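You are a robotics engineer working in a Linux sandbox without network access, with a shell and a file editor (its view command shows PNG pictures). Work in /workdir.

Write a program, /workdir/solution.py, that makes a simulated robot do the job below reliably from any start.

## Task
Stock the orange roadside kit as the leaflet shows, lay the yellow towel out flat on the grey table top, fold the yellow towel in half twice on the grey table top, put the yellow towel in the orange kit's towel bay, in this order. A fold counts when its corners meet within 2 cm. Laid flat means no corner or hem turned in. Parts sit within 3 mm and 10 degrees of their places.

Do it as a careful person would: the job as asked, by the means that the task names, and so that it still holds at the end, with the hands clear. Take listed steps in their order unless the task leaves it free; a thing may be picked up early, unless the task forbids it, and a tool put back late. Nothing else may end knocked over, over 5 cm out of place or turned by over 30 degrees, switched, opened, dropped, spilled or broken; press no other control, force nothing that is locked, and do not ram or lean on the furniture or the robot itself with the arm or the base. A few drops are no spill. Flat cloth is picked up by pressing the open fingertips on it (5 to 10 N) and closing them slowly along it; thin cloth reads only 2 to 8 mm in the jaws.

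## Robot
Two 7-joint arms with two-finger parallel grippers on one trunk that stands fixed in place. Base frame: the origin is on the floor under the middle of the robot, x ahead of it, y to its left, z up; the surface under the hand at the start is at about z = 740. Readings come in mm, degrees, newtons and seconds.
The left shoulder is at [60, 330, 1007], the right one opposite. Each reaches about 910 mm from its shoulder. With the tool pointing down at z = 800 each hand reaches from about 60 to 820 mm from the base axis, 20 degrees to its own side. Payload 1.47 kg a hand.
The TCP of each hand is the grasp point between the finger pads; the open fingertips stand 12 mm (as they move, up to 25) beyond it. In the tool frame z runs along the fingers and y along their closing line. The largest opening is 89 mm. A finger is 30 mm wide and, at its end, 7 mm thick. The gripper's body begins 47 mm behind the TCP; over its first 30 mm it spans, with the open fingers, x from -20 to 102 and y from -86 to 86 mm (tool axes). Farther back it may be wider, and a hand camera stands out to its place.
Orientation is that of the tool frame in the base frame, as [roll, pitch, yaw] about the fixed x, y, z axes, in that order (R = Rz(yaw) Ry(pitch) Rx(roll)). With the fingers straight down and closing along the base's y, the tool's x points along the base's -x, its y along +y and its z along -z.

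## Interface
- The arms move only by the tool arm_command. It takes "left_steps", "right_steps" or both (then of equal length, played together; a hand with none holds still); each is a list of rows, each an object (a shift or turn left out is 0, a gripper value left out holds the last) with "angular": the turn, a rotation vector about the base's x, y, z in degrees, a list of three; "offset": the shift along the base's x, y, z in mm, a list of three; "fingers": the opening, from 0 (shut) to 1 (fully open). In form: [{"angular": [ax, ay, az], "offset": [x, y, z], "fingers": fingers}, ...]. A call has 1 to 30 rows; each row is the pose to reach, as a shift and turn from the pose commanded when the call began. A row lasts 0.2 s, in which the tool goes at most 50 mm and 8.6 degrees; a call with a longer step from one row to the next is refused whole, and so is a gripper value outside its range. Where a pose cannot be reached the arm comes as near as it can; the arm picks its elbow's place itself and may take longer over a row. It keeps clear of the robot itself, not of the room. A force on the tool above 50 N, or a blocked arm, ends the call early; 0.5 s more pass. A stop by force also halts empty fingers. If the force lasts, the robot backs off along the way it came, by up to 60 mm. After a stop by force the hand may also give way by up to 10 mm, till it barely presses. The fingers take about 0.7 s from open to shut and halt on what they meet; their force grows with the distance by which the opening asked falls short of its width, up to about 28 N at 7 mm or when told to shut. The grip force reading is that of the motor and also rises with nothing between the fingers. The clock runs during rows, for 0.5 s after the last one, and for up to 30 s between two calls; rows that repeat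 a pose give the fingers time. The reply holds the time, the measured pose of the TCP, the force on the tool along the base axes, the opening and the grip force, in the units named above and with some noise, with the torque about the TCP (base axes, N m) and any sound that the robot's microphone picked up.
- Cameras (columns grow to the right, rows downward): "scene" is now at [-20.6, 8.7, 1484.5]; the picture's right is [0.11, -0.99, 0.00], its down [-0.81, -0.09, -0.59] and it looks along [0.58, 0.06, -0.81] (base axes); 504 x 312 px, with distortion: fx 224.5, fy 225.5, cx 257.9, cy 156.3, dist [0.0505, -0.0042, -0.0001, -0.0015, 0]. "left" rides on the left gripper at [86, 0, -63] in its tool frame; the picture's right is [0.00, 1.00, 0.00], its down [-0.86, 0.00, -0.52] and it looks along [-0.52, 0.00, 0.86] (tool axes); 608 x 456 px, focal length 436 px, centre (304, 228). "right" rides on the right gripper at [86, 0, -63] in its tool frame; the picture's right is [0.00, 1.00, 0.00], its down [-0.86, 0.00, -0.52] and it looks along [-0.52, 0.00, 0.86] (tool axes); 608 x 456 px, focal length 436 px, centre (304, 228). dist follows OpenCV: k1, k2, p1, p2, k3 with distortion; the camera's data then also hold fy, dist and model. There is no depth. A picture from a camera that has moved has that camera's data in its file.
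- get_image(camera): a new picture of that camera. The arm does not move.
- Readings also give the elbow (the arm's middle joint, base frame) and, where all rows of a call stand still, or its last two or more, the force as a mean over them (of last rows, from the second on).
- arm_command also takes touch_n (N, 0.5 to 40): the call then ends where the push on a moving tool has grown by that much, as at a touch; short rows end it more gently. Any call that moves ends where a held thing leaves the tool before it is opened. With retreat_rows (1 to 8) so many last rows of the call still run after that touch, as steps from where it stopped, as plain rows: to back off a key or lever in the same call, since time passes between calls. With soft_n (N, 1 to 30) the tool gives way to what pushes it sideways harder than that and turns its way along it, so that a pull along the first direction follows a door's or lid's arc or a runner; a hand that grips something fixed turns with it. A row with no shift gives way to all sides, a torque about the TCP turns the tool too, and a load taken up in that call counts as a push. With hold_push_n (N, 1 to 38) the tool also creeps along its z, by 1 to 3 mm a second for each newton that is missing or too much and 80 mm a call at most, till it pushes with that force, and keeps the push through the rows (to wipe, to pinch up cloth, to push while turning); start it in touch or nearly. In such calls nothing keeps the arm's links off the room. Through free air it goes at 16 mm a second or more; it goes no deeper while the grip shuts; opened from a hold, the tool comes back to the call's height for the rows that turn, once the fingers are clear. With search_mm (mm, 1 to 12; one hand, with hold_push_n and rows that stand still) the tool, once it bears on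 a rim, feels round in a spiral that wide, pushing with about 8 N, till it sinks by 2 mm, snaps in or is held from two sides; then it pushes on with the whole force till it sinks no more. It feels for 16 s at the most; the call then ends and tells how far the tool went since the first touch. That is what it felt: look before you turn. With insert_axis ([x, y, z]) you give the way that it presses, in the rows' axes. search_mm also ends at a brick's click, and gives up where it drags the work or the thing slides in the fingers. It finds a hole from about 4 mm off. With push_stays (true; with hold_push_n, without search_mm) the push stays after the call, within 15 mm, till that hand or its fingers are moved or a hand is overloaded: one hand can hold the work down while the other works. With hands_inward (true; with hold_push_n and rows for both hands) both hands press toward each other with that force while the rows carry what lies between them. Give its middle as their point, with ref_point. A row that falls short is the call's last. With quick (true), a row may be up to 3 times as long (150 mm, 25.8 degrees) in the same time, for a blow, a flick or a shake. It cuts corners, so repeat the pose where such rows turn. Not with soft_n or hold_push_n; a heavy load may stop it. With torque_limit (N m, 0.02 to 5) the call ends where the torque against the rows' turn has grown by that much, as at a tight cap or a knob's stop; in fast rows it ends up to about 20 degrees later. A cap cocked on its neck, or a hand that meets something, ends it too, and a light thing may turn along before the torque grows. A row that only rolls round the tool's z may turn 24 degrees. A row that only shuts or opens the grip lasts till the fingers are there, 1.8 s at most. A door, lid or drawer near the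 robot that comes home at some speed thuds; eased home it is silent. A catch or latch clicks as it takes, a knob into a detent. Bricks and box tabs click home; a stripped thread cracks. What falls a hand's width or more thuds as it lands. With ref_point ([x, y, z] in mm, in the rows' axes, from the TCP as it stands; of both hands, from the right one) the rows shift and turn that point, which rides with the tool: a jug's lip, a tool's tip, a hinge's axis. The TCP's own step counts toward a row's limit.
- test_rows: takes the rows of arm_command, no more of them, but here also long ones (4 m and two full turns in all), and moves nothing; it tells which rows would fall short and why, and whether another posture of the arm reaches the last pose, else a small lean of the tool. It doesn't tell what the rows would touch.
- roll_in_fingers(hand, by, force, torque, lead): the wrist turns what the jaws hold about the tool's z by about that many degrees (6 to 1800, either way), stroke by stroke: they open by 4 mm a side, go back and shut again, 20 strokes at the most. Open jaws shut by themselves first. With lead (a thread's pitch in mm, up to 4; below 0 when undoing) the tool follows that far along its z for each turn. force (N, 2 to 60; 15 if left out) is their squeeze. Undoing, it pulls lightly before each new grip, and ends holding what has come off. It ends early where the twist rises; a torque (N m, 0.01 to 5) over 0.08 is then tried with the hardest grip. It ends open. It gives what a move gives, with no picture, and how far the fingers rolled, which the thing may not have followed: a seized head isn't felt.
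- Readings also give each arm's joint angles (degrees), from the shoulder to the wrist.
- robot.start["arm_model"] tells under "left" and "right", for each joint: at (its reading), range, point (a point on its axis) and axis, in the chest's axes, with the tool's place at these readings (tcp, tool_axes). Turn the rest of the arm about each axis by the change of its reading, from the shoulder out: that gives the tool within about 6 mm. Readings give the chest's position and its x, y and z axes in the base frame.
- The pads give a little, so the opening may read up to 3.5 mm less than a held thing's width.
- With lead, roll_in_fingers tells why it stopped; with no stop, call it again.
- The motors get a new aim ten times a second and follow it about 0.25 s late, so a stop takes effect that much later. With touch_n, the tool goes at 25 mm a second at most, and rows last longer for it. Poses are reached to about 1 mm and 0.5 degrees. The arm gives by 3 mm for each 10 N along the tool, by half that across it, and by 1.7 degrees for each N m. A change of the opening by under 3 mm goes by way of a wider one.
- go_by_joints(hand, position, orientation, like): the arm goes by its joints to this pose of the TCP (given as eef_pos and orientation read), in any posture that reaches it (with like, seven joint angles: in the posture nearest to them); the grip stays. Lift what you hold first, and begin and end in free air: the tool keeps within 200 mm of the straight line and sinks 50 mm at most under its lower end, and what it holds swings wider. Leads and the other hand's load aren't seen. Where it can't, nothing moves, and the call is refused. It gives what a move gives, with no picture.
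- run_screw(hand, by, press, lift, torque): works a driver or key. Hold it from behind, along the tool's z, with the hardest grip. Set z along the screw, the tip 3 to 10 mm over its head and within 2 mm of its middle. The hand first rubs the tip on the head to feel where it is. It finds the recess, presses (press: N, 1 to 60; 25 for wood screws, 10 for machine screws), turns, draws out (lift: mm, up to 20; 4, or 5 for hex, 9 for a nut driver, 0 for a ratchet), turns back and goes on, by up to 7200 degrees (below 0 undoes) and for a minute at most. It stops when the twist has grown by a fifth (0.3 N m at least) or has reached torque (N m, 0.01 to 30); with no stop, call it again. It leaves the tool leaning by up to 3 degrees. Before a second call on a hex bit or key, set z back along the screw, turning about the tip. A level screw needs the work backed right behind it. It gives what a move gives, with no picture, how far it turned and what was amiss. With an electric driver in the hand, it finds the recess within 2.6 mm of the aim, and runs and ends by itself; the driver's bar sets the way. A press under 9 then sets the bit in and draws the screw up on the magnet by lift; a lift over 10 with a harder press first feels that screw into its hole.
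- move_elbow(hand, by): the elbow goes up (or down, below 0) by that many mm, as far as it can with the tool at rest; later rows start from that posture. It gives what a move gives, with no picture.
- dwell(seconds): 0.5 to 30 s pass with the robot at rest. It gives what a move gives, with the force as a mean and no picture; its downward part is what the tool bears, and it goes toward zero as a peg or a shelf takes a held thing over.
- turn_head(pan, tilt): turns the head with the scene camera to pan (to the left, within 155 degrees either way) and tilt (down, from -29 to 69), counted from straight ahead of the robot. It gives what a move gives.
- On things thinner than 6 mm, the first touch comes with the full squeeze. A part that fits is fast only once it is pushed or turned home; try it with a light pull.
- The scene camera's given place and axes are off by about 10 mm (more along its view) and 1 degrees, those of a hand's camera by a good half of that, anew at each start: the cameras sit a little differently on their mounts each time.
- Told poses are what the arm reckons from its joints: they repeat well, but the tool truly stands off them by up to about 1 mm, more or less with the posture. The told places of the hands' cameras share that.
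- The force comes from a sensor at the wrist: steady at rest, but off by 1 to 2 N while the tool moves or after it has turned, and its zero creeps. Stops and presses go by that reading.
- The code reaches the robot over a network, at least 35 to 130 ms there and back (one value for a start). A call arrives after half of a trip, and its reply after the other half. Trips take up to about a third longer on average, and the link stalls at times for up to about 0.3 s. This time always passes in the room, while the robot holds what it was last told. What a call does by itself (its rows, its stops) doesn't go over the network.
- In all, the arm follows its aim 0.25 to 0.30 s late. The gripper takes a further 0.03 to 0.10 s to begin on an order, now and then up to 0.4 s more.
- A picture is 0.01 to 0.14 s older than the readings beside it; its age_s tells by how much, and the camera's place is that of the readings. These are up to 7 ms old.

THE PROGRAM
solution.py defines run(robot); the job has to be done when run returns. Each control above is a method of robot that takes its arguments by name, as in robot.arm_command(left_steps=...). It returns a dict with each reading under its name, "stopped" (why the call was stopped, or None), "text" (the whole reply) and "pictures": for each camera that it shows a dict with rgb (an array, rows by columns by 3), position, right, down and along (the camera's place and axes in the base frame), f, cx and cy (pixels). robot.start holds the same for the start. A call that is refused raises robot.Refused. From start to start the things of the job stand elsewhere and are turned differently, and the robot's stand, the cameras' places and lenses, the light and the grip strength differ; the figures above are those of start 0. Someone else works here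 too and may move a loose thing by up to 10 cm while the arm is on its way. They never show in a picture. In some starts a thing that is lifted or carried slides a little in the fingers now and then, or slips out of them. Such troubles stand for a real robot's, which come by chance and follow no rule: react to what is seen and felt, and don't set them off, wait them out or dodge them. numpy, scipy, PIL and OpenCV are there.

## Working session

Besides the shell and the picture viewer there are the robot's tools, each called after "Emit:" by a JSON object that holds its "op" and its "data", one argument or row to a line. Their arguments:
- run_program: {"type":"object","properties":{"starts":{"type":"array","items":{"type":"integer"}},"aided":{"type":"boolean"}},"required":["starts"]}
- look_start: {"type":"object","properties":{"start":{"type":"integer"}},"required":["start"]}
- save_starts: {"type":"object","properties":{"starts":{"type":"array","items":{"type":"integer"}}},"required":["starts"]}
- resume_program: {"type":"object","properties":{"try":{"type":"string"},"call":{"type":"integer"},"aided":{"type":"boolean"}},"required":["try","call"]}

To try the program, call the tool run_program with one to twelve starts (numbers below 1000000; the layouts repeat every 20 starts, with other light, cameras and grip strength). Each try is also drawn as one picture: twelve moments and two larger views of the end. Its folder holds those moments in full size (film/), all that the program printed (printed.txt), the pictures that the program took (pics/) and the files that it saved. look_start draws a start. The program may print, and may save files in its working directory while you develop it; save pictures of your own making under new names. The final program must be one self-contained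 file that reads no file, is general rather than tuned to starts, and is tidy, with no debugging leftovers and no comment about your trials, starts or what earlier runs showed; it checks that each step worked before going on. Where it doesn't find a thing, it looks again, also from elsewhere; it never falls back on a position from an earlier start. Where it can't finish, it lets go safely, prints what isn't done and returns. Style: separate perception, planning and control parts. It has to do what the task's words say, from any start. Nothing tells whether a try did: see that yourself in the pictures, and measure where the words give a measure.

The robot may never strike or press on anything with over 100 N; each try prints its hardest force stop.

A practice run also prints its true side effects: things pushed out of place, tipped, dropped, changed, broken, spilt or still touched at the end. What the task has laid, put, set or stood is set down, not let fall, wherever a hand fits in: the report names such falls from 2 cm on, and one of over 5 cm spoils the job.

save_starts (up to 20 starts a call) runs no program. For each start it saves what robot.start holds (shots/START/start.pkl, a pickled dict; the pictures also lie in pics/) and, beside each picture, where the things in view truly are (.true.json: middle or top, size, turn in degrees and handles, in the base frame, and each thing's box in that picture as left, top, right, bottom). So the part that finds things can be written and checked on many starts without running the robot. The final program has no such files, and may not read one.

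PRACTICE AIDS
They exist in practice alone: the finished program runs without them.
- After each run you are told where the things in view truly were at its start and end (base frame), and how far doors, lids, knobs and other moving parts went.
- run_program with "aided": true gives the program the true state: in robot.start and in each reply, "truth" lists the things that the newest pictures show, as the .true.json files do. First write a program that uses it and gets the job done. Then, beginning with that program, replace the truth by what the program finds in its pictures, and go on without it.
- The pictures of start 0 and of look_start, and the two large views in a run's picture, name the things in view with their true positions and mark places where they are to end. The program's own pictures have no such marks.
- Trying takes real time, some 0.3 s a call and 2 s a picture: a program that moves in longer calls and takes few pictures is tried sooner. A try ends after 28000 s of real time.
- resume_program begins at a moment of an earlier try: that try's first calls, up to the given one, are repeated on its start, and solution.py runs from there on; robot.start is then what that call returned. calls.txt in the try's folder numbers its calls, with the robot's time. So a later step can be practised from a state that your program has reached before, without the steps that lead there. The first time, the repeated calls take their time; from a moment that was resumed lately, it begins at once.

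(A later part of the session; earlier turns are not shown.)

View /tmp/m.png

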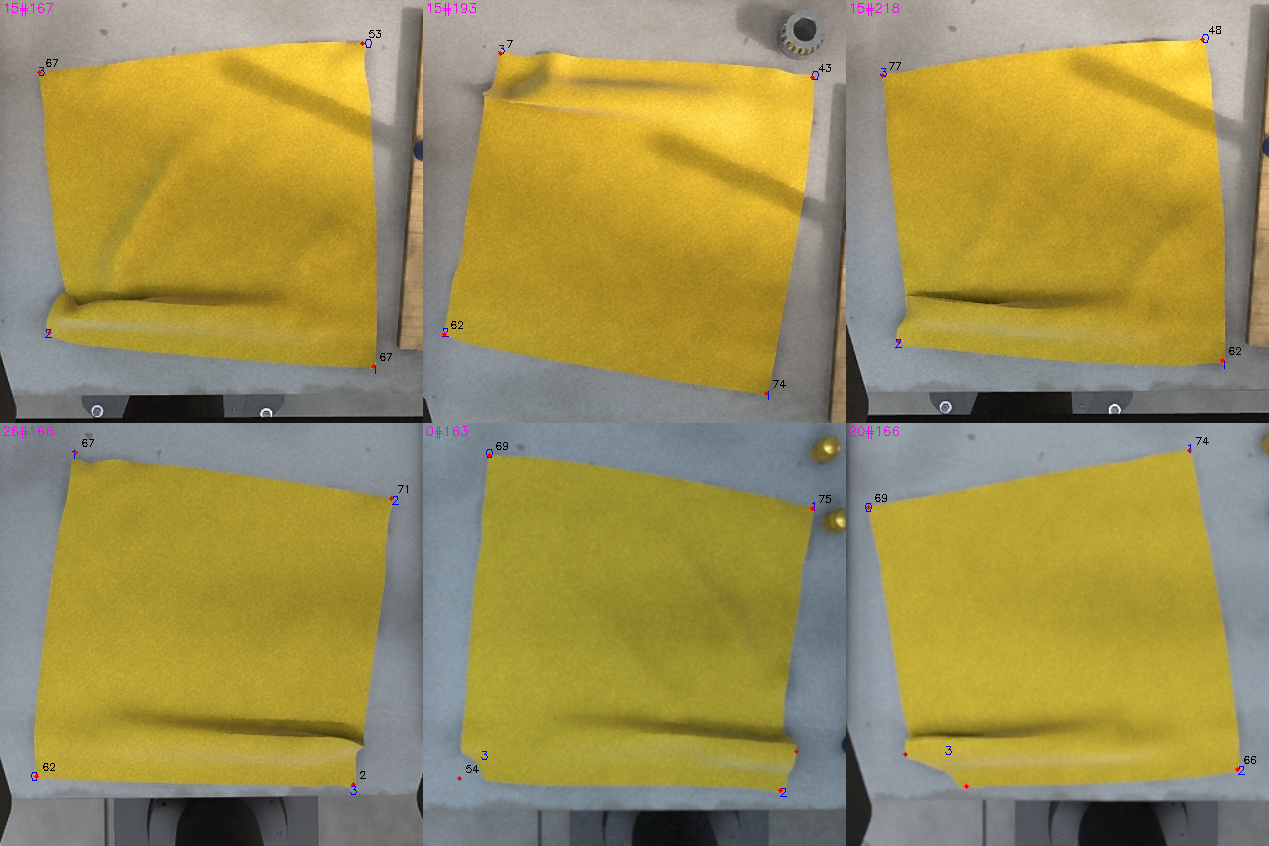

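```bash
cd /workdir && wc -l src/*.py && cat src/a_head.py src/b_camera.py
```

```text
  127 src/a_head.py
  179 src/b_camera.py
  198 src/d_towelsee.py
   90 src/e_reach.py
  167 src/f2_towelplan.py
  188 src/g_rig.py
  205 src/i_towel.py
 1154 total
"""Stock the roadside kit, then spread, fold and stow the towel.

The file has four parts: geometry, perception (pictures to poses), planning
(poses to hand poses, no robot calls) and control (robot calls and the job).
Lengths are in mm, angles in degrees, forces in N, all in the base frame.
"""
import itertools
import math
from dataclasses import dataclass, field, replace

import cv2
import numpy as np
from scipy import ndimage, optimize
from scipy.spatial.transform import Rotation

TABLE_Z = 740.0
HANDS = ("left", "right")
UP = np.array([0.0, 0.0, 1.0])


# =============================================================================
# Geometry
# =============================================================================

def norm(v):
    return float(np.linalg.norm(v))


def unit(v):
    v = np.asarray(v, float)
    return v / max(norm(v), 1e-9)


def wrap(angle, period=360.0):
    return (angle + period / 2) % period - period / 2


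def heading(v):
    return math.degrees(math.atan2(v[1], v[0]))


def along(angle):
    return np.array([math.cos(math.radians(angle)), math.sin(math.radians(angle))])


def across(v):
    return np.array([-v[1], v[0]])


def at_height(xy, z):
    return np.array([xy[0], xy[1], z], float)


def angle_between(a, b):
    return math.degrees(math.acos(np.clip(unit(a) @ unit(b), -1, 1)))


def turn(rotvec):
    return Rotation.from_rotvec(np.array(rotvec, float), degrees=True).as_matrix()


def rotvec_of(matrix):
    return Rotation.from_matrix(matrix).as_rotvec(degrees=True)


def turn_onto(a, b):
    """The shortest rotation that takes direction a to direction b."""
    axis = np.cross(a, b)
    if norm(axis) < 1e-9:
        axis = np.cross(a, [1.0, 0.3, 0.1])
    return turn(unit(axis) * angle_between(a, b))


@dataclass(frozen=True)
class Box:
    """A level rectangle, and the frame that it spans."""
    centre: np.ndarray
    yaw: float
    size: np.ndarray = (0.0, 0.0)

    @property
    def axes(self):
        return np.array([along(self.yaw), along(self.yaw + 90)])

    @property
    def corners(self):
        return self.apply(np.array([(-1, -1), (1, -1), (1, 1), (-1, 1)]) * self.size / 2)

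    def apply(self, points):
        return np.asarray(points, float) @ self.axes + self.centre

    def local(self, points):
        return (np.asarray(points, float)[..., :2] - self.centre) @ self.axes.T


def outside_by(polygon, xy):
    """Distance from a polygon's outline, negative inside."""
    return -cv2.pointPolygonTest(np.float32(polygon), (float(xy[0]), float(xy[1])), True)


@dataclass(frozen=True)
class Pose:
    p: np.ndarray
    R: np.ndarray

    def shifted(self, offset):
        return Pose(self.p + offset, self.R)

    def raised(self, z):
        return Pose(at_height(self.p, z), self.R)

    def apply(self, points):
        return np.asarray(points, float) @ self.R.T + self.p

    def local(self, points):
        return (np.asarray(points, float) - self.p) @ self.R


def tool_axes(yaw, tilt=0.0):
    """Fingers down with the camera on the side `yaw`; `tilt` swings the fingers to that side."""
    return turn([0, 0, yaw]) @ turn([0, -tilt, 0]) @ np.diag([1.0, -1.0, -1.0])


def tool_yaw(R):
    return math.degrees(math.atan2(R[0, 1], -R[1, 1]))


# =============================================================================
# Perception: cameras
# =============================================================================

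class Lens:
    """The error of a camera's mount: a shift and a turn in its own axes."""

    def __init__(self, error=(0.0,) * 6):
        self.error = np.array(error, float)


class View:
    """A picture with the corrected pose of its camera."""

    def __init__(self, picture, lens, on_hand=True):
        self.rgb = np.ascontiguousarray(picture["rgb"], np.uint8)
        self.told = Pose(np.array(picture["position"], float), Rotation.from_matrix(
            np.column_stack([picture[k] for k in ("right", "down", "along")])).as_matrix())
        self.focal = np.array([picture["f"], picture.get("fy", picture["f"])], float)
        self.centre = np.array([picture["cx"], picture["cy"]], float)
        self.radial = np.array(picture.get("dist", (0.0, 0.0)), float)[:2]
        self.clear = self._not_fingers() if on_hand else np.ones(self.rgb.shape[:2], bool)
        self.correct(lens.error)
        self.light, self.red, self.yellow = self._colours()

    def correct(self, error):
        self.pose = Pose(self.told.apply(error[:3]), self.told.R @ turn(error[3:]))

    def _not_fingers(self):
        """Everything but the dark open fingers in the picture's lower corners."""
        rows, cols = self.rgb.shape[:2]
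        dark = cv2.GaussianBlur(self.rgb, (0, 0), 1.5).max(axis=2) < 75
        dark[:int(0.62 * rows)] = False
        dark[:, int(0.3 * cols):int(0.7 * cols)] = False
        labels, _ = ndimage.label(dark)
        fingers = np.isin(labels, np.setdiff1d(labels[-1], 0))
        return cv2.dilate(np.uint8(fingers), np.ones((11, 11), np.uint8)) == 0

    def _colours(self):
        """Log brightness, log(R/G) and log(G/B), the last two counted from the prevailing grey."""
        r, g, b = np.moveaxis(np.log(cv2.GaussianBlur(np.float32(self.rgb), (0, 0), 0.7) + 8), -1, 0)
        red, yellow = r - g, g - b
        grey = self.clear & (g > 4) & (np.abs(red + 0.05) < 0.35) & (np.abs(yellow + 0.08) < 0.22)
        if grey.any():
            red, yellow = red - np.median(red[grey]), yellow - np.median(yellow[grey])
        return (r + g + b) / 3, red, yellow

    def _bulge(self, xy):
        r2 = np.minimum((xy ** 2).sum(axis=-1, keepdims=True), 4.0)
        return 1 + self.radial[0] * r2 + self.radial[1] * r2 ** 2

    def project(self, points):
        local = self.pose.local(points)
        xy = local[..., :2] / np.maximum(local[..., 2:], 1.0)
        return xy * self._bulge(xy) * self.focal + self.centre

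    def rays(self, pixels):
        bent = (np.asarray(pixels, float) - self.centre) / self.focal
        xy = bent
        for _ in range(5 if self.radial.any() else 0):
            xy = bent / self._bulge(xy)
        rays = np.concatenate([xy, np.ones_like(xy[..., :1])], axis=-1) @ self.pose.R.T
        return rays / np.linalg.norm(rays, axis=-1, keepdims=True)

    def on_plane(self, pixels, z):
        rays = self.rays(pixels)
        return self.pose.p + rays * (z - self.pose.p[2]) / np.minimum(rays[..., 2:], -0.02)

    def shows(self, points, margin=4):
        u, v = np.rint(np.moveaxis(self.project(points), -1, 0)).astype(int)
        rows, cols = self.clear.shape
        inside = (u >= margin) & (u < cols - margin) & (v >= margin) & (v < rows - margin)
        return inside & self.clear[np.clip(v, 0, rows - 1), np.clip(u, 0, cols - 1)]

    def mm_per_pixel(self, point):
        return float(self.pose.local(point)[2] / self.focal[0])


class Plan:
    """A level grid onto which pictures are resampled; columns run along x, rows along y."""

    def __init__(self, centre, half, z, step=1.0):
        self.origin = np.array(centre[:2], float) - half
        self.step, self.z = step, z
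        ticks = np.arange(0, 2 * half, step)
        x, y = np.meshgrid(ticks + self.origin[0], ticks + self.origin[1])
        self.points = np.dstack([x, y, np.full_like(x, z)])

    def sample(self, view, image):
        return cv2.remap(image, np.float32(view.project(self.points)), None, cv2.INTER_LINEAR)

    def seen(self, view):
        return view.shows(self.points, 2)

    def to_world(self, cells):
        return np.asarray(cells, float) * self.step + self.origin

    def to_cells(self, xy):
        return (np.asarray(xy, float)[..., :2] - self.origin) / self.step

    def polygon(self, outline):
        mask = np.zeros(self.points.shape[:2], np.uint8)
        return cv2.fillPoly(mask, [np.int32(np.rint(self.to_cells(outline)))], 1) > 0


def peak_offset(before, peak, after):
    """Where a parabola through three samples has its top, from the middle one."""
    return 0.5 * (before - after) / np.minimum(before - 2 * peak + after, -1e-9)


def track_marks(views, centre, z, reach):
    """Pixels of marks on a level surface in each view: marks x views x 2, NaN where unseen."""
    plan, half = Plan(centre, 300, z, 0.8), 12
    images, usable = [], []
    for view in views:
        image = np.log(plan.sample(view, np.float32(view.rgb)) + 20)
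        images.append(cv2.GaussianBlur(image, (0, 0), 1.3) - cv2.GaussianBlur(image, (0, 0), 7))
        usable.append(cv2.erode(np.uint8(plan.seen(view)), np.ones((41, 41), np.uint8)))
    span = half + int(reach / plan.step)
    shared = np.zeros_like(usable[0])
    shared[span:-span, span:-span] = (sum(usable) >= 3)[span:-span, span:-span]
    tracks = []
    for source, source_usable in zip(images, usable):
        marks = cv2.goodFeaturesToTrack(source[..., 0].copy(), 60, 0.002, 14, mask=shared & source_usable, blockSize=9)
        for u, v in ([] if marks is None else np.int32(marks[:, 0]).tolist()):
            patch = source[v - half:v + half + 1, u - half:u + half + 1]
            track = np.full((len(views), 2), np.nan)
            for k, view in enumerate(views):
                score = cv2.matchTemplate(images[k][v - span:v + span + 1, u - span:u + span + 1], patch,
                                          cv2.TM_CCOEFF_NORMED)
                j, i = np.unravel_index(score.argmax(), score.shape)
                if usable[k][v, u] and score[j, i] > 0.8 and 0 < min(i, j) and max(i, j) < len(score) - 1:
                    cell = (u + i + half - span + peak_offset(*score[j, i - 1:i + 2]),
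                            v + j + half - span + peak_offset(*score[j - 1:j + 2, i]))
                    track[k] = view.project(at_height(plan.to_world(cell), z))
            if np.isfinite(track[:, 0]).sum() >= 3:
                tracks.append(track)
                cv2.circle(shared, (u, v), 10, 0, -1)
    return np.array(tracks).reshape(-1, len(views), 2)


def triangulate(views, tracks):
    """The points that the tracks show, and their pixel errors in each view."""
    seen = np.isfinite(tracks[..., 0])
    pixels = np.nan_to_num(tracks)
    normal, right_side = 0.0, 0.0
    for k, view in enumerate(views):
        rays = view.rays(pixels[:, k])
        off_ray = (np.eye(3) - rays[:, :, None] * rays[:, None, :]) * seen[:, k, None, None]
        normal, right_side = normal + off_ray, right_side + off_ray @ view.pose.p
    points = np.linalg.solve(normal + 1e-9 * np.eye(3), right_side[..., None])[..., 0]
    errors = np.stack([view.project(points) for view in views], axis=1) - pixels
    return points, errors * seen[..., None]


def calibrate(lens, views, centre, z):
    """Fit the mount error so that the views agree on a textured surface at height z."""
    def misfit(error):
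        for view in views:
            view.correct(error)
        points, errors = triangulate(views, tracks)
        return np.r_[errors.ravel(), 0.4 * (points[:, 2] - z), error[:3] / 20, error[3:] / 2]

    error = lens.error
    for reach, scales in ((28, (3.0, 1.0)), (8, (1.0, 0.5))):
        tracks = track_marks(views, centre, z, reach)
        if len(tracks) < 12:
            return False
        for scale in scales:
            error = optimize.least_squares(misfit, error, loss="cauchy", f_scale=scale).x
        misfit(error)
    points, errors = triangulate(views, tracks)
    agreeing = (np.abs(errors).max(axis=(1, 2)) < 1.5) & (np.abs(points[:, 2] - z) < 5)
    if agreeing.sum() < 12:
        return False
    lens.error = error
    return True
```

```bash
cd /workdir && cat src/d_towelsee.py src/e_reach.py
```

```text
# =============================================================================
# Perception: the towel
# =============================================================================

CLOTH_Z = TABLE_Z + 2
TOWEL_SIDE = 294.0


@dataclass
class Corner:
    """Where two edges of an outline meet or would meet: their directions, straight runs and the cloth's shortfall."""
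    tip: np.ndarray
    edges: np.ndarray
    runs: np.ndarray
    bluntness: float
    roughness: float = 0.0

    @property
    def angle(self):
        return angle_between(*self.edges)

    @property
    def inward(self):
        return unit(self.edges.sum(axis=0))

    @property
    def merit(self):
        """Above zero for what looks like one of the cloth's own corners, lying flat."""
        return (min(self.runs.min(), 80) - 2 * abs(self.angle - 92) - min(4 * self.bluntness, 8 + self.bluntness / 2)
                - 25 * self.roughness)


@dataclass
class Sheet:
    """The towel as it lies: its outline, whether all of that was seen, and the box that fits its sides."""
    outline: np.ndarray
    whole: bool
    corners: list
    box: Box

    @property
    def share(self):
        return cv2.contourArea(np.float32(self.outline)) / TOWEL_SIDE ** 2

    @property
    def overhang(self):
        return max(outside_by(self.box.corners, point) for point in self.outline)

    @property
    def gaps(self):
        """How far the cloth stays away from each corner of its box."""
        return np.array([outside_by(self.outline, corner) for corner in self.box.corners])

    @property
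    def turned_in(self):
        """The corners of the box at which the cloth has no square corner, each with its gap."""
        tips = [corner.tip for corner in self.corners if 68 < corner.angle < 114 and corner.bluntness < 6.5]
        return [(xy, gap) for xy, gap in zip(self.box.corners, self.gaps)
                if gap > 6.5 and not any(norm(tip - xy) < 22 for tip in tips)]


def towel_mask(view):
    yellow = (view.yellow > 0.52) & (view.red > -0.05) & (view.red < 0.36) & view.clear
    yellow = cv2.morphologyEx(np.uint8(yellow), cv2.MORPH_CLOSE, np.ones((5, 5), np.uint8))
    return ndimage.binary_fill_holes(yellow)


def resample(outline, step=2.0):
    closed = np.vstack([outline, outline[:1]])
    run = np.r_[0, np.cumsum(np.linalg.norm(np.diff(closed, axis=0), axis=1))]
    ticks = np.arange(0, run[-1], step)
    return np.column_stack([np.interp(ticks, run, closed[:, k]) for k in (0, 1)])


def fit_line(points):
    """A point on the line through the points, and its direction from first to last."""
    middle = points.mean(axis=0)
    direction = np.linalg.svd(points - middle, full_matrices=False)[2][0]
    return middle, direction * np.sign(direction @ (points[-1] - points[0]) + 1e-9)


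def crossing(line, other):
    (p, u), (q, v) = line, other
    return p + u * ((q - p) @ across(v)) / (u @ across(v) + 1e-9)


def straight_run(points):
    length = 6
    while length < len(points):
        chord = across(unit(points[length] - points[0]))
        if np.abs((points[:length] - points[0]) @ chord).max() > 1.2 + 0.05 * length:
            break
        length += 1
    return 2.0 * (length + 2)


def corner_between(outline, first, last, span):
    """The corner of the edges that leave an outline's samples `first` and `last`, judged from `span` samples."""
    steps = np.arange(3, min(170, len(outline) // 2))
    sides = [outline[(first - steps) % len(outline)], outline[(last + steps) % len(outline)]]
    lines = [fit_line(side[:span]) for side in sides]
    tip = crossing(*lines)
    return Corner(tip, np.array([line[1] for line in lines]), np.array([straight_run(side) for side in sides]),
                  abs(outside_by(outline, tip)))


def sharp_corners(outline):
    back, ahead = np.roll(outline, 9, axis=0) - outline, np.roll(outline, -9, axis=0) - outline
    sharpness = (back * ahead).sum(axis=1) / (np.linalg.norm(back, axis=1) * np.linalg.norm(ahead, axis=1) + 1e-9)
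    for i in np.flatnonzero((sharpness == ndimage.maximum_filter1d(sharpness, 15, mode="wrap")) & (sharpness > -0.75)):
        if outside_by(outline, outline[i] + (back[i] + ahead[i]) / 2) < 0:
            corner = corner_between(outline, i, i, 12)
            yield corner if corner.bluntness < 4 else replace(corner, tip=outline[i], bluntness=8.0)


def cut_corners(outline):
    """Square corners that are cut short by a dog-ear."""
    vertices = cv2.approxPolyDP(np.float32(outline), 4.5, True)[:, 0]
    ends = sorted(np.linalg.norm(outline - vertex, axis=1).argmin() for vertex in vertices)
    edges = [(a, b) for a, b in zip(ends, ends[1:] + ends[:1]) if norm(outline[a] - outline[b]) > 55]
    for (_, first), (last, _) in itertools.permutations(edges, 2):
        if 0 < (last - first) % len(outline) < 60:
            corner = corner_between(outline, first, last, 36)
            if corner.merit > 25 and 4 < outside_by(outline, corner.tip) < 50:
                yield corner


def find_corners(outline):
    corners = []
    for corner in sorted([*sharp_corners(outline), *cut_corners(outline)], key=lambda corner: -corner.merit):
        if all(norm(corner.tip - other.tip) > 15 + 1.8 * other.bluntness for other in corners):
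            corners.append(corner)
    return corners


def fit_box(outline):
    """The box through the middle stretches of an outline's four sides."""
    yaw = wrap(cv2.minAreaRect(np.float32(outline))[2], 90)
    for _ in range(3):
        axes = np.array([along(yaw), along(yaw + 90)])
        local = outline @ axes.T
        size = np.ptp(local, axis=0)
        scaled = 2 * (local - local.min(axis=0)) / size - 1
        limits, slants = np.zeros((2, 2)), []
        for k, (end, sign) in itertools.product((0, 1), enumerate((-1, 1))):
            side = local[(np.abs(scaled[:, 1 - k]) < 0.7) & (sign * scaled[:, k] > 0)]
            if len(side) < 8:
                limits[k, end] = sign * (sign * local[:, k]).max()
                continue
            limits[k, end] = np.median(side[:, k])
            slants.append(((2 * k - 1) * np.polyfit(side[:, 1 - k], side[:, k], 1)[0], size[1 - k] ** 2))
        box = Box(limits.mean(axis=1) @ axes, yaw, limits[:, 1] - limits[:, 0])
        if slants:
            slopes, weights = zip(*slants)
            yaw += float(np.clip(math.degrees(np.average(slopes, weights=weights)), -3, 3))
    return box


def roughness(view, shading, corner):
    """From 0 to 1: how plainly hems or wrinkles show inside a corner."""
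    steps = np.dstack(np.meshgrid(*[np.arange(8, 90, 1.5)] * 2))
    points = np.dstack([corner.tip + steps @ corner.edges, np.full(steps.shape[:2], CLOTH_Z)])
    slopes = cv2.remap(shading, np.float32(view.project(points)), None, cv2.INTER_LINEAR)
    return float(np.interp(np.percentile(slopes, 97.5), (0.008, 0.022), (0, 1)))


def find_towel(view, z=CLOTH_Z):
    mask = np.uint8(towel_mask(view))
    contours, _ = cv2.findContours(mask, cv2.RETR_EXTERNAL, cv2.CHAIN_APPROX_NONE)
    if not contours:
        return None
    pixels = ndimage.gaussian_filter1d(np.float64(max(contours, key=cv2.contourArea)[:, 0]), 1.0, axis=0, mode="wrap")
    outline = resample(view.on_plane(pixels, z)[:, :2])
    if len(outline) < 100 or cv2.contourArea(np.float32(outline)) < 3000:
        return None
    margin = cv2.erode(np.uint8(view.clear), np.ones((7, 7), np.uint8), borderValue=0)
    whole = bool(margin[tuple(np.int32(pixels).T[::-1])].all())
    shading = (ndimage.gaussian_gradient_magnitude(np.log(np.float32(view.rgb[..., :2]).mean(axis=2) + 8), 2.0)
               * cv2.erode(mask, np.ones((15, 15), np.uint8)))
    corners = [replace(corner, roughness=roughness(view, shading, corner)) for corner in find_corners(outline)
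               if view.shows([at_height(corner.tip + 12 * along(way), z) for way in range(0, 360, 45)]).all()]
    return Sheet(outline, whole, corners, fit_box(outline))


def lies_open(sheet):
    return sheet.share > 0.88 and sheet.box.size.min() > TOWEL_SIDE - 14 and sheet.gaps.max() < 45


def lies_flat(sheet):
    return sheet.share > 0.955 and sheet.box.size.min() > TOWEL_SIDE - 9 and not sheet.turned_in


def lies_folded(sheet, folds):
    """A ply that is short on one side sticks out on the other, so a tight outline means that the corners meet."""
    excess = sheet.box.size - TOWEL_SIDE / np.array([2, folds])
    return -12 < excess.min() and excess.max() < 7 and sheet.overhang < 9 and sheet.gaps.max() < 14


# =============================================================================
# Planning: reach
# =============================================================================

FULL_OPENING = 89.0
SIDE = {"left": 1.0, "right": -1.0}
OTHER = {"left": "right", "right": "left"}
SHOULDER = {hand: np.array([60.0, 330.0 * side, 1007.0]) for hand, side in SIDE.items()}
UPPER_ARM, FOREARM, FOREARM_DROOP = 297.7, 351.2, 12.75
WRIST_BEHIND, WRIST_ASIDE = 247.0, 76.0
CAMERA_PLACE = np.array([86.0, 0.0, -63.0])
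CAMERA_SIGHT = unit([-0.517, 0.0, 0.856])


def tip_length(opening):
    """How far the fingertips stand beyond the TCP."""
    return float(np.interp(opening, (0, 34, 52, 70, 85, 89), (25.6, 25.0, 23.0, 19.2, 13.7, 12.0)))


def azimuth(hand, p):
    return heading(np.asarray(p)[:2] - SHOULDER[hand][:2])


@dataclass
class Posture:
    """An elbow-up arm: how much farther it could stretch, and how far its wrist is bent."""
    elbow: np.ndarray
    wrist: np.ndarray
    slack: float
    bend: float

    @property
    def span(self):
        return UPPER_ARM + FOREARM - self.slack


def posture(hand, pose):
    shoulder, pointing = SHOULDER[hand], pose.R[:, 2]
    flange = pose.p - WRIST_BEHIND * pointing
    outward = at_height(along(azimuth(hand, flange)), 0)
    aside = natural = unit(np.cross(pointing, np.cross(UP, outward)))
    for _ in range(4):
        wrist = flange - WRIST_ASIDE * aside
        span = norm(wrist - shoulder)
        cosine = (span ** 2 + FOREARM ** 2 - UPPER_ARM ** 2) / (2 * span * FOREARM)
        slope = math.degrees(math.asin((wrist - shoulder)[2] / span) - math.acos(np.clip(cosine, -1, 1)))
        outward = at_height(along(azimuth(hand, wrist)), 0)
        forearm = along(slope - FOREARM_DROOP) @ [outward, UP]
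        sideways = forearm - pointing * (forearm @ pointing)
        way = 1.0 if sideways @ natural > -0.3 * norm(sideways) else -1.0
        aside = unit(way * sideways + 0.1 * natural)
    elbow = wrist - FOREARM * (along(slope) @ [outward, UP])
    return Posture(elbow, wrist, UPPER_ARM + FOREARM - span, way * angle_between(forearm, pointing))


def easy_joints(hand, pose):
    """Rough joint angles of the elbow-up posture for a pose."""
    arm = posture(hand, pose)
    swing = azimuth(hand, arm.wrist)
    upper = arm.elbow - SHOULDER[hand]
    lean = math.degrees(math.atan2(upper[:2] @ along(swing), upper[2]))
    return [-SIDE[hand] * swing, lean - 10, 0.0, angle_between(upper, arm.wrist - arm.elbow) + 23, 0.0,
            arm.bend, SIDE[hand] * wrap(tool_yaw(pose.R) - swing)]


def leaned(hand, pose, slack=25.0):
    """The pose with the fingers swung outward just as far as the arm's length asks."""
    axis = np.cross(at_height(along(azimuth(hand, pose.p)), 0), UP)
    for lean in range(0, 65, 4):
        trial = Pose(pose.p, turn(axis * lean) @ pose.R)
        if posture(hand, trial).slack > slack:
            break
    return trial


def viewing(point, yaw, tilt, distance):
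    """The tool pose whose camera has the point in the middle of its picture."""
    axes = tool_axes(yaw, tilt)
    return Pose(np.asarray(point, float) - axes @ (CAMERA_SIGHT * distance + CAMERA_PLACE), axes)


def wrist_roll(hand, xy, yaw):
    return wrap(yaw - azimuth(hand, xy))


def footprint(xy, yaw):
    """The outline of a hand with its camera, seen from above."""
    return np.float32(Box(xy, yaw).apply([(-62, -88), (60, -88), (125, -45), (125, 45), (60, 88), (-62, 88)]))
```

```bash
cd /workdir && cat src/f2_towelplan.py src/g_rig.py
```

```text
# =============================================================================
# Planning: the towel
# =============================================================================

@dataclass(frozen=True)
class Pinch:
    """The openings through which the pressed fingertips gather cloth, and the widths of a good grip."""
    openings: tuple
    widths: tuple
    push: float = 10.0


@dataclass(frozen=True)
class Grip:
    spot: np.ndarray
    yaw: float


CORNER_PINCH = Pinch((52, 39, 26, 13), (1.3, 18.0))
HEM_PINCH = Pinch((50, 37, 25, 12), (1.4, 3.6))
STRIP_PINCH = Pinch((62, 46, 31, 15), (3.5, 9.0))
CREASE_SCOOP = Pinch((80, 60, 42, 28), (3.2, 18.0))
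WIPE_PUSH = 2.5

# A stroke is a list of (way along the table, height of the TCP above it, lean of the wrist along the way).
LAY = ((-150, 290, 0), (-120, 258, 0), (-70, 238, 0), (40, 115, 0), (112, 56, 0), (98, 36, 0))
FIRST_FOLD = ((-120, 170, 0), (-95, 140, 0), (-40, 122, 0), (65, 33, 35))
SECOND_FOLD = ((-100, 155, 0), (-90, 138, 0), (-5, 113, 0), (40, 92, 0), (105, 36, 25))
STOW = ((-170, 60, 30), (-60, 60, 30), (48, 40, 30))


def stroke(grips, origin, way, points):
    """Hand poses for a stroke; the grips give each hand's offset from the line, and its yaw."""
    return {hand: [leaned(hand, Pose(at_height(origin + grip.spot + along(way) * run, TABLE_Z + height),
                                     turn(at_height(along(way + 90) * lean, 0)) @ tool_axes(grip.yaw)))
                   for run, height, lean in points]
            for hand, grip in grips.items()}


def hanging_path(grips, middle, way):
    """Hand poses that lift two grips and swing them side by side, to where a laying stroke begins."""
    frame, hang = grip_frame(grips), middle + along(way) * LAY[0][0]
    paths = {hand: [] for hand in grips}
    for share, height in ((0, 110), (0.33, 220), (0.67, 300), (1, 335)):
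        stage = Box(frame.centre + (hang - frame.centre) * share, frame.yaw * (1 - share))
        for hand, grip in in_frame(grips, frame).items():
            pose = Pose(at_height(stage.apply(grip.spot), TABLE_Z + height), tool_axes(stage.yaw + grip.yaw))
            paths[hand].append(leaned(hand, pose))
    return paths


def abreast(grips, span):
    return {hand: Grip(np.array([0.0, SIDE[hand] * span / 2]), grip.yaw) for hand, grip in grips.items()}


def in_frame(grips, box):
    return {hand: Grip(box.local(grip.spot), grip.yaw - box.yaw) for hand, grip in grips.items()}


def apart(grips):
    return cv2.intersectConvexConvex(*(footprint(grip.spot, grip.yaw) for grip in grips.values()))[0] == 0


def can_pinch(hand, grip, bench, opening=52.0):
    pose = Pose(at_height(grip.spot, TABLE_Z + 25), tool_axes(grip.yaw))
    floors = [bench.floor(xy) for xy in Box(grip.spot, grip.yaw, np.array([36.0, opening + 20])).corners]
    return (posture(hand, pose).slack > 6 and abs(wrist_roll(hand, grip.spot, grip.yaw)) < 165
            and np.ptp(floors) < 1 and bench.clearance(hand, pose, opening) > 5)


def can_hang(grips, bench):
    """Whether the wrists can roll far enough to bring the hands side by side."""
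    for (hand, grip), run in itertools.product(grips.items(), (-150, 150)):
        swing = wrap(azimuth(hand, bench.middle + [run, 120 * SIDE[hand]]) - azimuth(hand, grip.spot))
        if abs(wrist_roll(hand, grip.spot, grip.yaw) - grip_frame(grips).yaw - swing) > 168:
            return False
    return True


def corner_grips(corner, body):
    """Both ways to pinch a corner: along the edge that runs with `body` if it is square, else along its middle."""
    if 62 < corner.angle < 118 and corner.runs.min() > 35:
        side = along(heading(corner.inward) + 45 * np.sign(across(corner.inward) @ body))
        spot = corner.tip + side * 36 + across(side) * 18 * np.sign(across(side) @ corner.inward)
        spot = spot + corner.inward * (corner.bluntness - 20 if 20 < corner.bluntness < 99 else 0)
    else:
        side, spot = corner.inward, corner.tip + corner.inward * 33
    return [Grip(spot, wrap(heading(side) + way)) for way in (90, -90)]


def hem_likeness(sheet, right, left):
    """How much two corners look like the ends of one hem, with the cloth on one side of them."""
    length, line = norm(left.tip - right.tip), unit(left.tip - right.tip)
    beside = (sheet.outline - right.tip) @ across(line)
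    score = np.interp(length, (0, 255, 280, 308, 330), (0, 65, 100, 100, 30)) - 0.6 * min(beside.max(), -beside.min())
    for corner, toward in ((right, line), (left, -line)):
        astray = min(angle_between(edge, toward) for edge in corner.edges)
        score += np.clip(corner.merit, -15, 80) * np.interp(astray, (12, 35), (1.0, 0.5))
    return score


def spreading_grips(sheet, bench, tried):
    """The pair of grips that promises to open the towel most; a pair round a middle already `tried` counts for less."""
    choices = []
    for right, left in itertools.permutations(sheet.corners, 2):
        line = unit(left.tip - right.tip)
        skew = abs(wrap(heading(line) - 90))
        if skew > 100:
            continue
        body = across(line) * np.sign((sheet.outline.mean(axis=0) - right.tip) @ across(line))
        likeness = hem_likeness(sheet, right, left) - 0.1 * skew
        for pair in itertools.product(corner_grips(left, body), corner_grips(right, body)):
            grips = dict(zip(HANDS, pair))
            repeats = sum(norm(grip_frame(grips).centre - middle) < 45 for middle in tried)
            awkward = sum(max(abs(wrist_roll(hand, grip.spot, grip.yaw)) - 135, 0) / 3
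                          - 3 * SIDE[hand] * along(grip.yaw) @ line for hand, grip in grips.items())
            choices.append((likeness - 35 * repeats - awkward, grips))
    for score, grips in sorted(choices, key=lambda choice: -choice[0]):
        if apart(grips) and can_hang(grips, bench) and all(can_pinch(hand, grip, bench) for hand, grip in grips.items()):
            return score, grips
    return -math.inf, None


def drawing_grips(sheet, bench, tried):
    """For a heap: a hand, its grip on the best corner, and that grip drawn out to a corner of the work space."""
    choices = []
    for corner, hand in itertools.product(sheet.corners, HANDS):
        outward = min((45 * SIDE[hand], 135 * SIDE[hand]), key=lambda way: corner.inward @ along(way))
        swing = wrap(outward - heading(-corner.inward))
        for grip in corner_grips(corner, corner.edges[0]) + corner_grips(corner, corner.edges[1]):
            goal = Grip(Box(bench.middle + along(outward) * 200, swing).apply(grip.spot - corner.tip), grip.yaw + swing)
            if can_pinch(hand, grip, bench) and can_pinch(hand, goal, bench):
                repeats = sum(norm(grip.spot - spot) < 45 for spot in tried)
                awkward = abs(swing) / 4 + abs(wrap(grip.yaw - 90 * SIDE[hand])) / 30
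                choices.append((corner.merit - 35 * repeats - awkward, hand, grip, goal))
    return max(choices, key=lambda choice: choice[0])[1:] if choices else None


def wiping_grips(box, tip, gap):
    """For a turned-in corner: the hand that wipes along the hem, both hands' first grips, and the wiper's last spot."""
    end, side = np.sign(box.local(tip))
    hand = "left" if side > 0 else "right"
    first, last, hold = Box(tip, box.yaw).apply(np.array([(14 + gap / 3, 1.5 * gap + 48), (12, 6), (20, 262)]) * (-end, -side))
    return hand, {hand: Grip(first, box.yaw + 90 * side), OTHER[hand]: Grip(hold, box.yaw - 90 * side)}, last


def grip_frame(grips):
    """The frame whose y runs from the right grip to the left one."""
    right, left = grips["right"].spot, grips["left"].spot
    return Box((right + left) / 2, wrap(heading(left - right) - 90))


def first_fold_grips(box):
    return {hand: Grip(box.apply([0, SIDE[hand] * (box.size[1] / 2 - 16)]), box.yaw + 90 * SIDE[hand]) for hand in HANDS}


def second_fold_grips(box):
    """Left on the crease and right on the hems, as near together as the backs of the hands allow."""
    near = 16 - box.size[0] / 2
    return {"left": Grip(box.apply([near + 125, 0]), box.yaw), "right": Grip(box.apply([near, 0]), box.yaw + 180)}


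def scoop_grip(box):
    """One finger on the folded towel, the other on the table beyond its crease."""
    return {"left": Grip(box.apply([0, box.size[1] / 2 - 22]), box.yaw)}


# =============================================================================
# Control: the robot
# =============================================================================

GIVE_PER_NEWTON = 0.3
TURN_PER_TORQUE = 1.9


class Trouble(Exception):
    """A step did not work; the message says which."""


class Rig:
    """The robot's controls in terms of poses, with the last readings."""

    def __init__(self, robot):
        self.robot = robot
        self.reading = robot.start
        self.aim = {hand: self.pose(hand) for hand in HANDS}
        self.lens = {camera: Lens() for camera in HANDS + ("scene",)}
        self.zero = {hand: np.zeros(6) for hand in HANDS}
        self.roll_sign = {}
        for hand in HANDS:
            model = robot.start["arm_model"][hand]
            self.roll_sign[hand] = -np.sign(np.dot(model["axis"][6], self.aim[hand].R[:, 2]))

    def pose(self, hand):
        axes = Rotation.from_euler("xyz", self.reading[hand + "_orientation"], degrees=True)
        return Pose(np.array(self.reading[hand + "_eef_pos"], float), axes.as_matrix())

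    def width(self, hand):
        return self.reading[hand + "_width"]

    def wrench(self, hand):
        return np.r_[self.reading[hand + "_contact_force"], self.reading[hand + "_moment"]] - self.zero[hand]

    def force(self, hand):
        return self.wrench(hand)[:3]

    def rocking(self, hand):
        """The torque (N m) by which one fingertip bears more than the other."""
        force, moment = self.wrench(hand).reshape(2, 3) @ self.pose(hand).R
        return moment[0] + force[1] * tip_length(self.width(hand)) / 1000

    def tare(self, hands):
        for hand in hands:
            self.zero[hand] = self.zero[hand] + self.wrench(hand)

    def push_reading(self, hands, push):
        """What the sensors read when the tools truly push that hard."""
        return float(np.clip(push - np.mean([self.zero[hand][:3] @ self.aim[hand].R[:, 2] for hand in hands]), 1, 38))

    def joints(self, hand):
        return np.array(self.reading[hand + "_joint angles"], float)

    def picture(self, camera):
        reply = self.robot.get_image(camera=camera)
        return View(reply["pictures"][camera], self.lens[camera], camera in HANDS)

    def rows(self, hand, path):
        aim = self.aim[hand]
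        return [{"offset": (pose.p - aim.p).tolist(), "angular": rotvec_of(pose.R @ aim.R.T).tolist()}
                for pose in path]

    def play(self, paths, openings=None, **options):
        """Run pose lists of equal length, with one opening (mm) a row; gives the reason of a stop."""
        for first in range(0, len(next(iter(paths.values()))), 30):
            chunks = {hand: path[first:first + 30] for hand, path in paths.items()}
            steps = {hand + "_steps": self.rows(hand, chunk) for hand, chunk in chunks.items()}
            for rows in steps.values():
                for row, opening in zip(rows, [] if openings is None else openings[first:]):
                    row["fingers"] = float(np.clip(opening / FULL_OPENING, 0, 1))
            self.reading = self.robot.arm_command(**steps, **options)
            stopped = self.reading["stopped"] or next((key for key in self.reading if "out of reach" in key), None)
            for hand, chunk in chunks.items():
                self._note_aim(hand, chunk[-1], "hold_push_n" in options)
            if stopped:
                return stopped
        return None

    def _note_aim(self, hand, asked, pushed=False):
        """Rows count from the commanded pose, which lies deeper than the measured one under a push."""
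        now = self.pose(hand)
        push = -self.force(hand) @ now.R[:, 2]
        if pushed or (push > 3 and (asked.p - now.p) @ now.R[:, 2] > 1):
            now = now.shifted(now.R[:, 2] * GIVE_PER_NEWTON * max(push, 0))
        keep_place = not pushed and norm(now.p - asked.p) < 1.6
        keep_turn = norm(rotvec_of(now.R @ asked.R.T)) < (2.0 if pushed else 0.9)
        self.aim[hand] = Pose(asked.p if keep_place else now.p, asked.R if keep_turn else now.R)

    def is_at(self, hand, pose, within=6.0):
        now = self.pose(hand)
        return norm(now.p - pose.p) < within and norm(rotvec_of(now.R @ pose.R.T)) < within / 2

    def _yaw_change(self, hand, start, goal, roll):
        """The way round that keeps the last joint near its middle, and that joint's angle after it."""
        swing = wrap(azimuth(hand, goal.p) - azimuth(hand, start.p))
        change = wrap(tool_yaw(goal.R) - tool_yaw(start.R))
        if abs(roll + change - swing) > 195:
            change -= 360 * np.sign(roll + change - swing)
        return change, roll + change - swing

    def glide(self, goals, speed=45.0, spin=8.0, opening=None, rest=0, **options):
        """Move on straight legs through each hand's pose or poses, at mm and degrees a row."""
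        legs = {hand: goal if isinstance(goal, list) else [goal] for hand, goal in goals.items()}
        paths = {hand: [] for hand in goals}
        rolls = {hand: self.roll_sign[hand] * self.joints(hand)[6] for hand in goals}
        for ends in zip(*legs.values()):
            moves, count = {}, 1
            for hand, end in zip(legs, ends):
                start = paths[hand][-1] if paths[hand] else self.aim[hand]
                yaw, rolls[hand] = self._yaw_change(hand, start, end, rolls[hand])
                lean = rotvec_of(turn([0, 0, -yaw]) @ end.R @ start.R.T)
                moves[hand] = start, end.p - start.p, yaw, lean
                count = max(count, math.ceil(max(norm(end.p - start.p) / speed, norm(lean + UP * yaw) / spin)))
            for hand, (start, shift, yaw, lean) in moves.items():
                paths[hand] += [Pose(start.p + shift * t, turn(UP * yaw * t) @ turn(lean * t) @ start.R)
                                for t in np.arange(1, count + 1) / count]
        paths = {hand: path + path[-1:] * rest for hand, path in paths.items()}
        if speed > 49 or spin > 8.4:
            options["quick"] = True
        count = len(next(iter(paths.values())))
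        return self.play(paths, None if opening is None else [opening] * count, **options)

    def shift(self, hand, offset, **options):
        return self.glide({hand: self.aim[hand].shifted(offset)}, **options)

    def fingers(self, hands, openings, **options):
        return self.play({hand: [self.aim[hand]] * len(openings) for hand in hands}, list(openings), **options)

    def bear(self, hands, opening, push, rows=1, drift=0.0):
        """Keep the fingertips pressed down at an opening, and turn the hands so that both tips share the load."""
        paths = {hand: [Pose(self.aim[hand].p + drift,
                             self.aim[hand].R @ turn([TURN_PER_TORQUE * self.rocking(hand), 0, 0]))] * rows
                 for hand in hands}
        return self.play(paths, [opening] * rows, hold_push_n=self.push_reading(hands, push))

    def rest(self, seconds=0.5):
        self.reading = self.robot.dwell(seconds=seconds)

    def repose(self, hand, pose):
        """Go by the joints to a pose, with the elbow up and the wrist mid-range; tells if that was possible."""
        angles = Rotation.from_matrix(pose.R).as_euler("xyz", degrees=True)
        try:
            self.reading = self.robot.go_by_joints(hand=hand, position=pose.p.tolist(),
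                                                   orientation=angles.tolist(), like=easy_joints(hand, pose))
        except self.robot.Refused:
            return False
        self._note_aim(hand, pose)
        return True

    def move(self, goals, **options):
        """Glide, and take any stop as trouble."""
        stopped = self.glide(goals, **options)
        if stopped:
            raise Trouble(f"a move ended early: {stopped}")

    def is_twisted(self, hand, roll=0.0):
        """Whether the elbow has wandered, or would wander while the wrist rolls to that angle."""
        joints = self.joints(hand)
        return abs(joints[2]) > 45 or abs(joints[4]) > 60 or abs(self.roll_sign[hand] * joints[6] - roll) > 135

    def travel(self, goals, opening=None, rest=0):
        """Go briskly through free air; an arm that is twisted or cannot follow is first put into its easy posture."""
        rolls = {hand: wrist_roll(hand, goal.p, tool_yaw(goal.R)) for hand, goal in goals.items()}
        for hand in goals:
            if self.is_twisted(hand, rolls[hand]):
                self.park(hand, rolls[hand])
        if self.glide(goals, speed=70, spin=16, opening=opening, rest=rest):
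            for hand in goals:
                self.park(hand, rolls[hand], by_joints=True)
            self.move(goals, speed=70, spin=16, opening=opening, rest=rest)

    def park(self, hand, roll=0.0, by_joints=False):
        place = np.array([420.0, 400.0 * SIDE[hand], 1040.0])
        home = Pose(place, tool_axes(azimuth(hand, place) + roll))
        if self.aim[hand].p[2] < 900:
            self.glide({hand: leaned(hand, self.aim[hand].raised(930))}, speed=70, spin=16)
        if by_joints or self.is_twisted(hand, roll):
            if norm(self.aim[hand].p - place) > 150:
                swing = turn(UP * wrap(azimuth(hand, place) - azimuth(hand, self.aim[hand].p)))
                self.glide({hand: Pose(place, tool_axes(tool_yaw(swing @ self.aim[hand].R)))}, speed=70, spin=16)
            if self.repose(hand, home):
                return
        if not self.is_at(hand, home) and self.glide({hand: home}, speed=70, spin=16):
            self.repose(hand, home)
```

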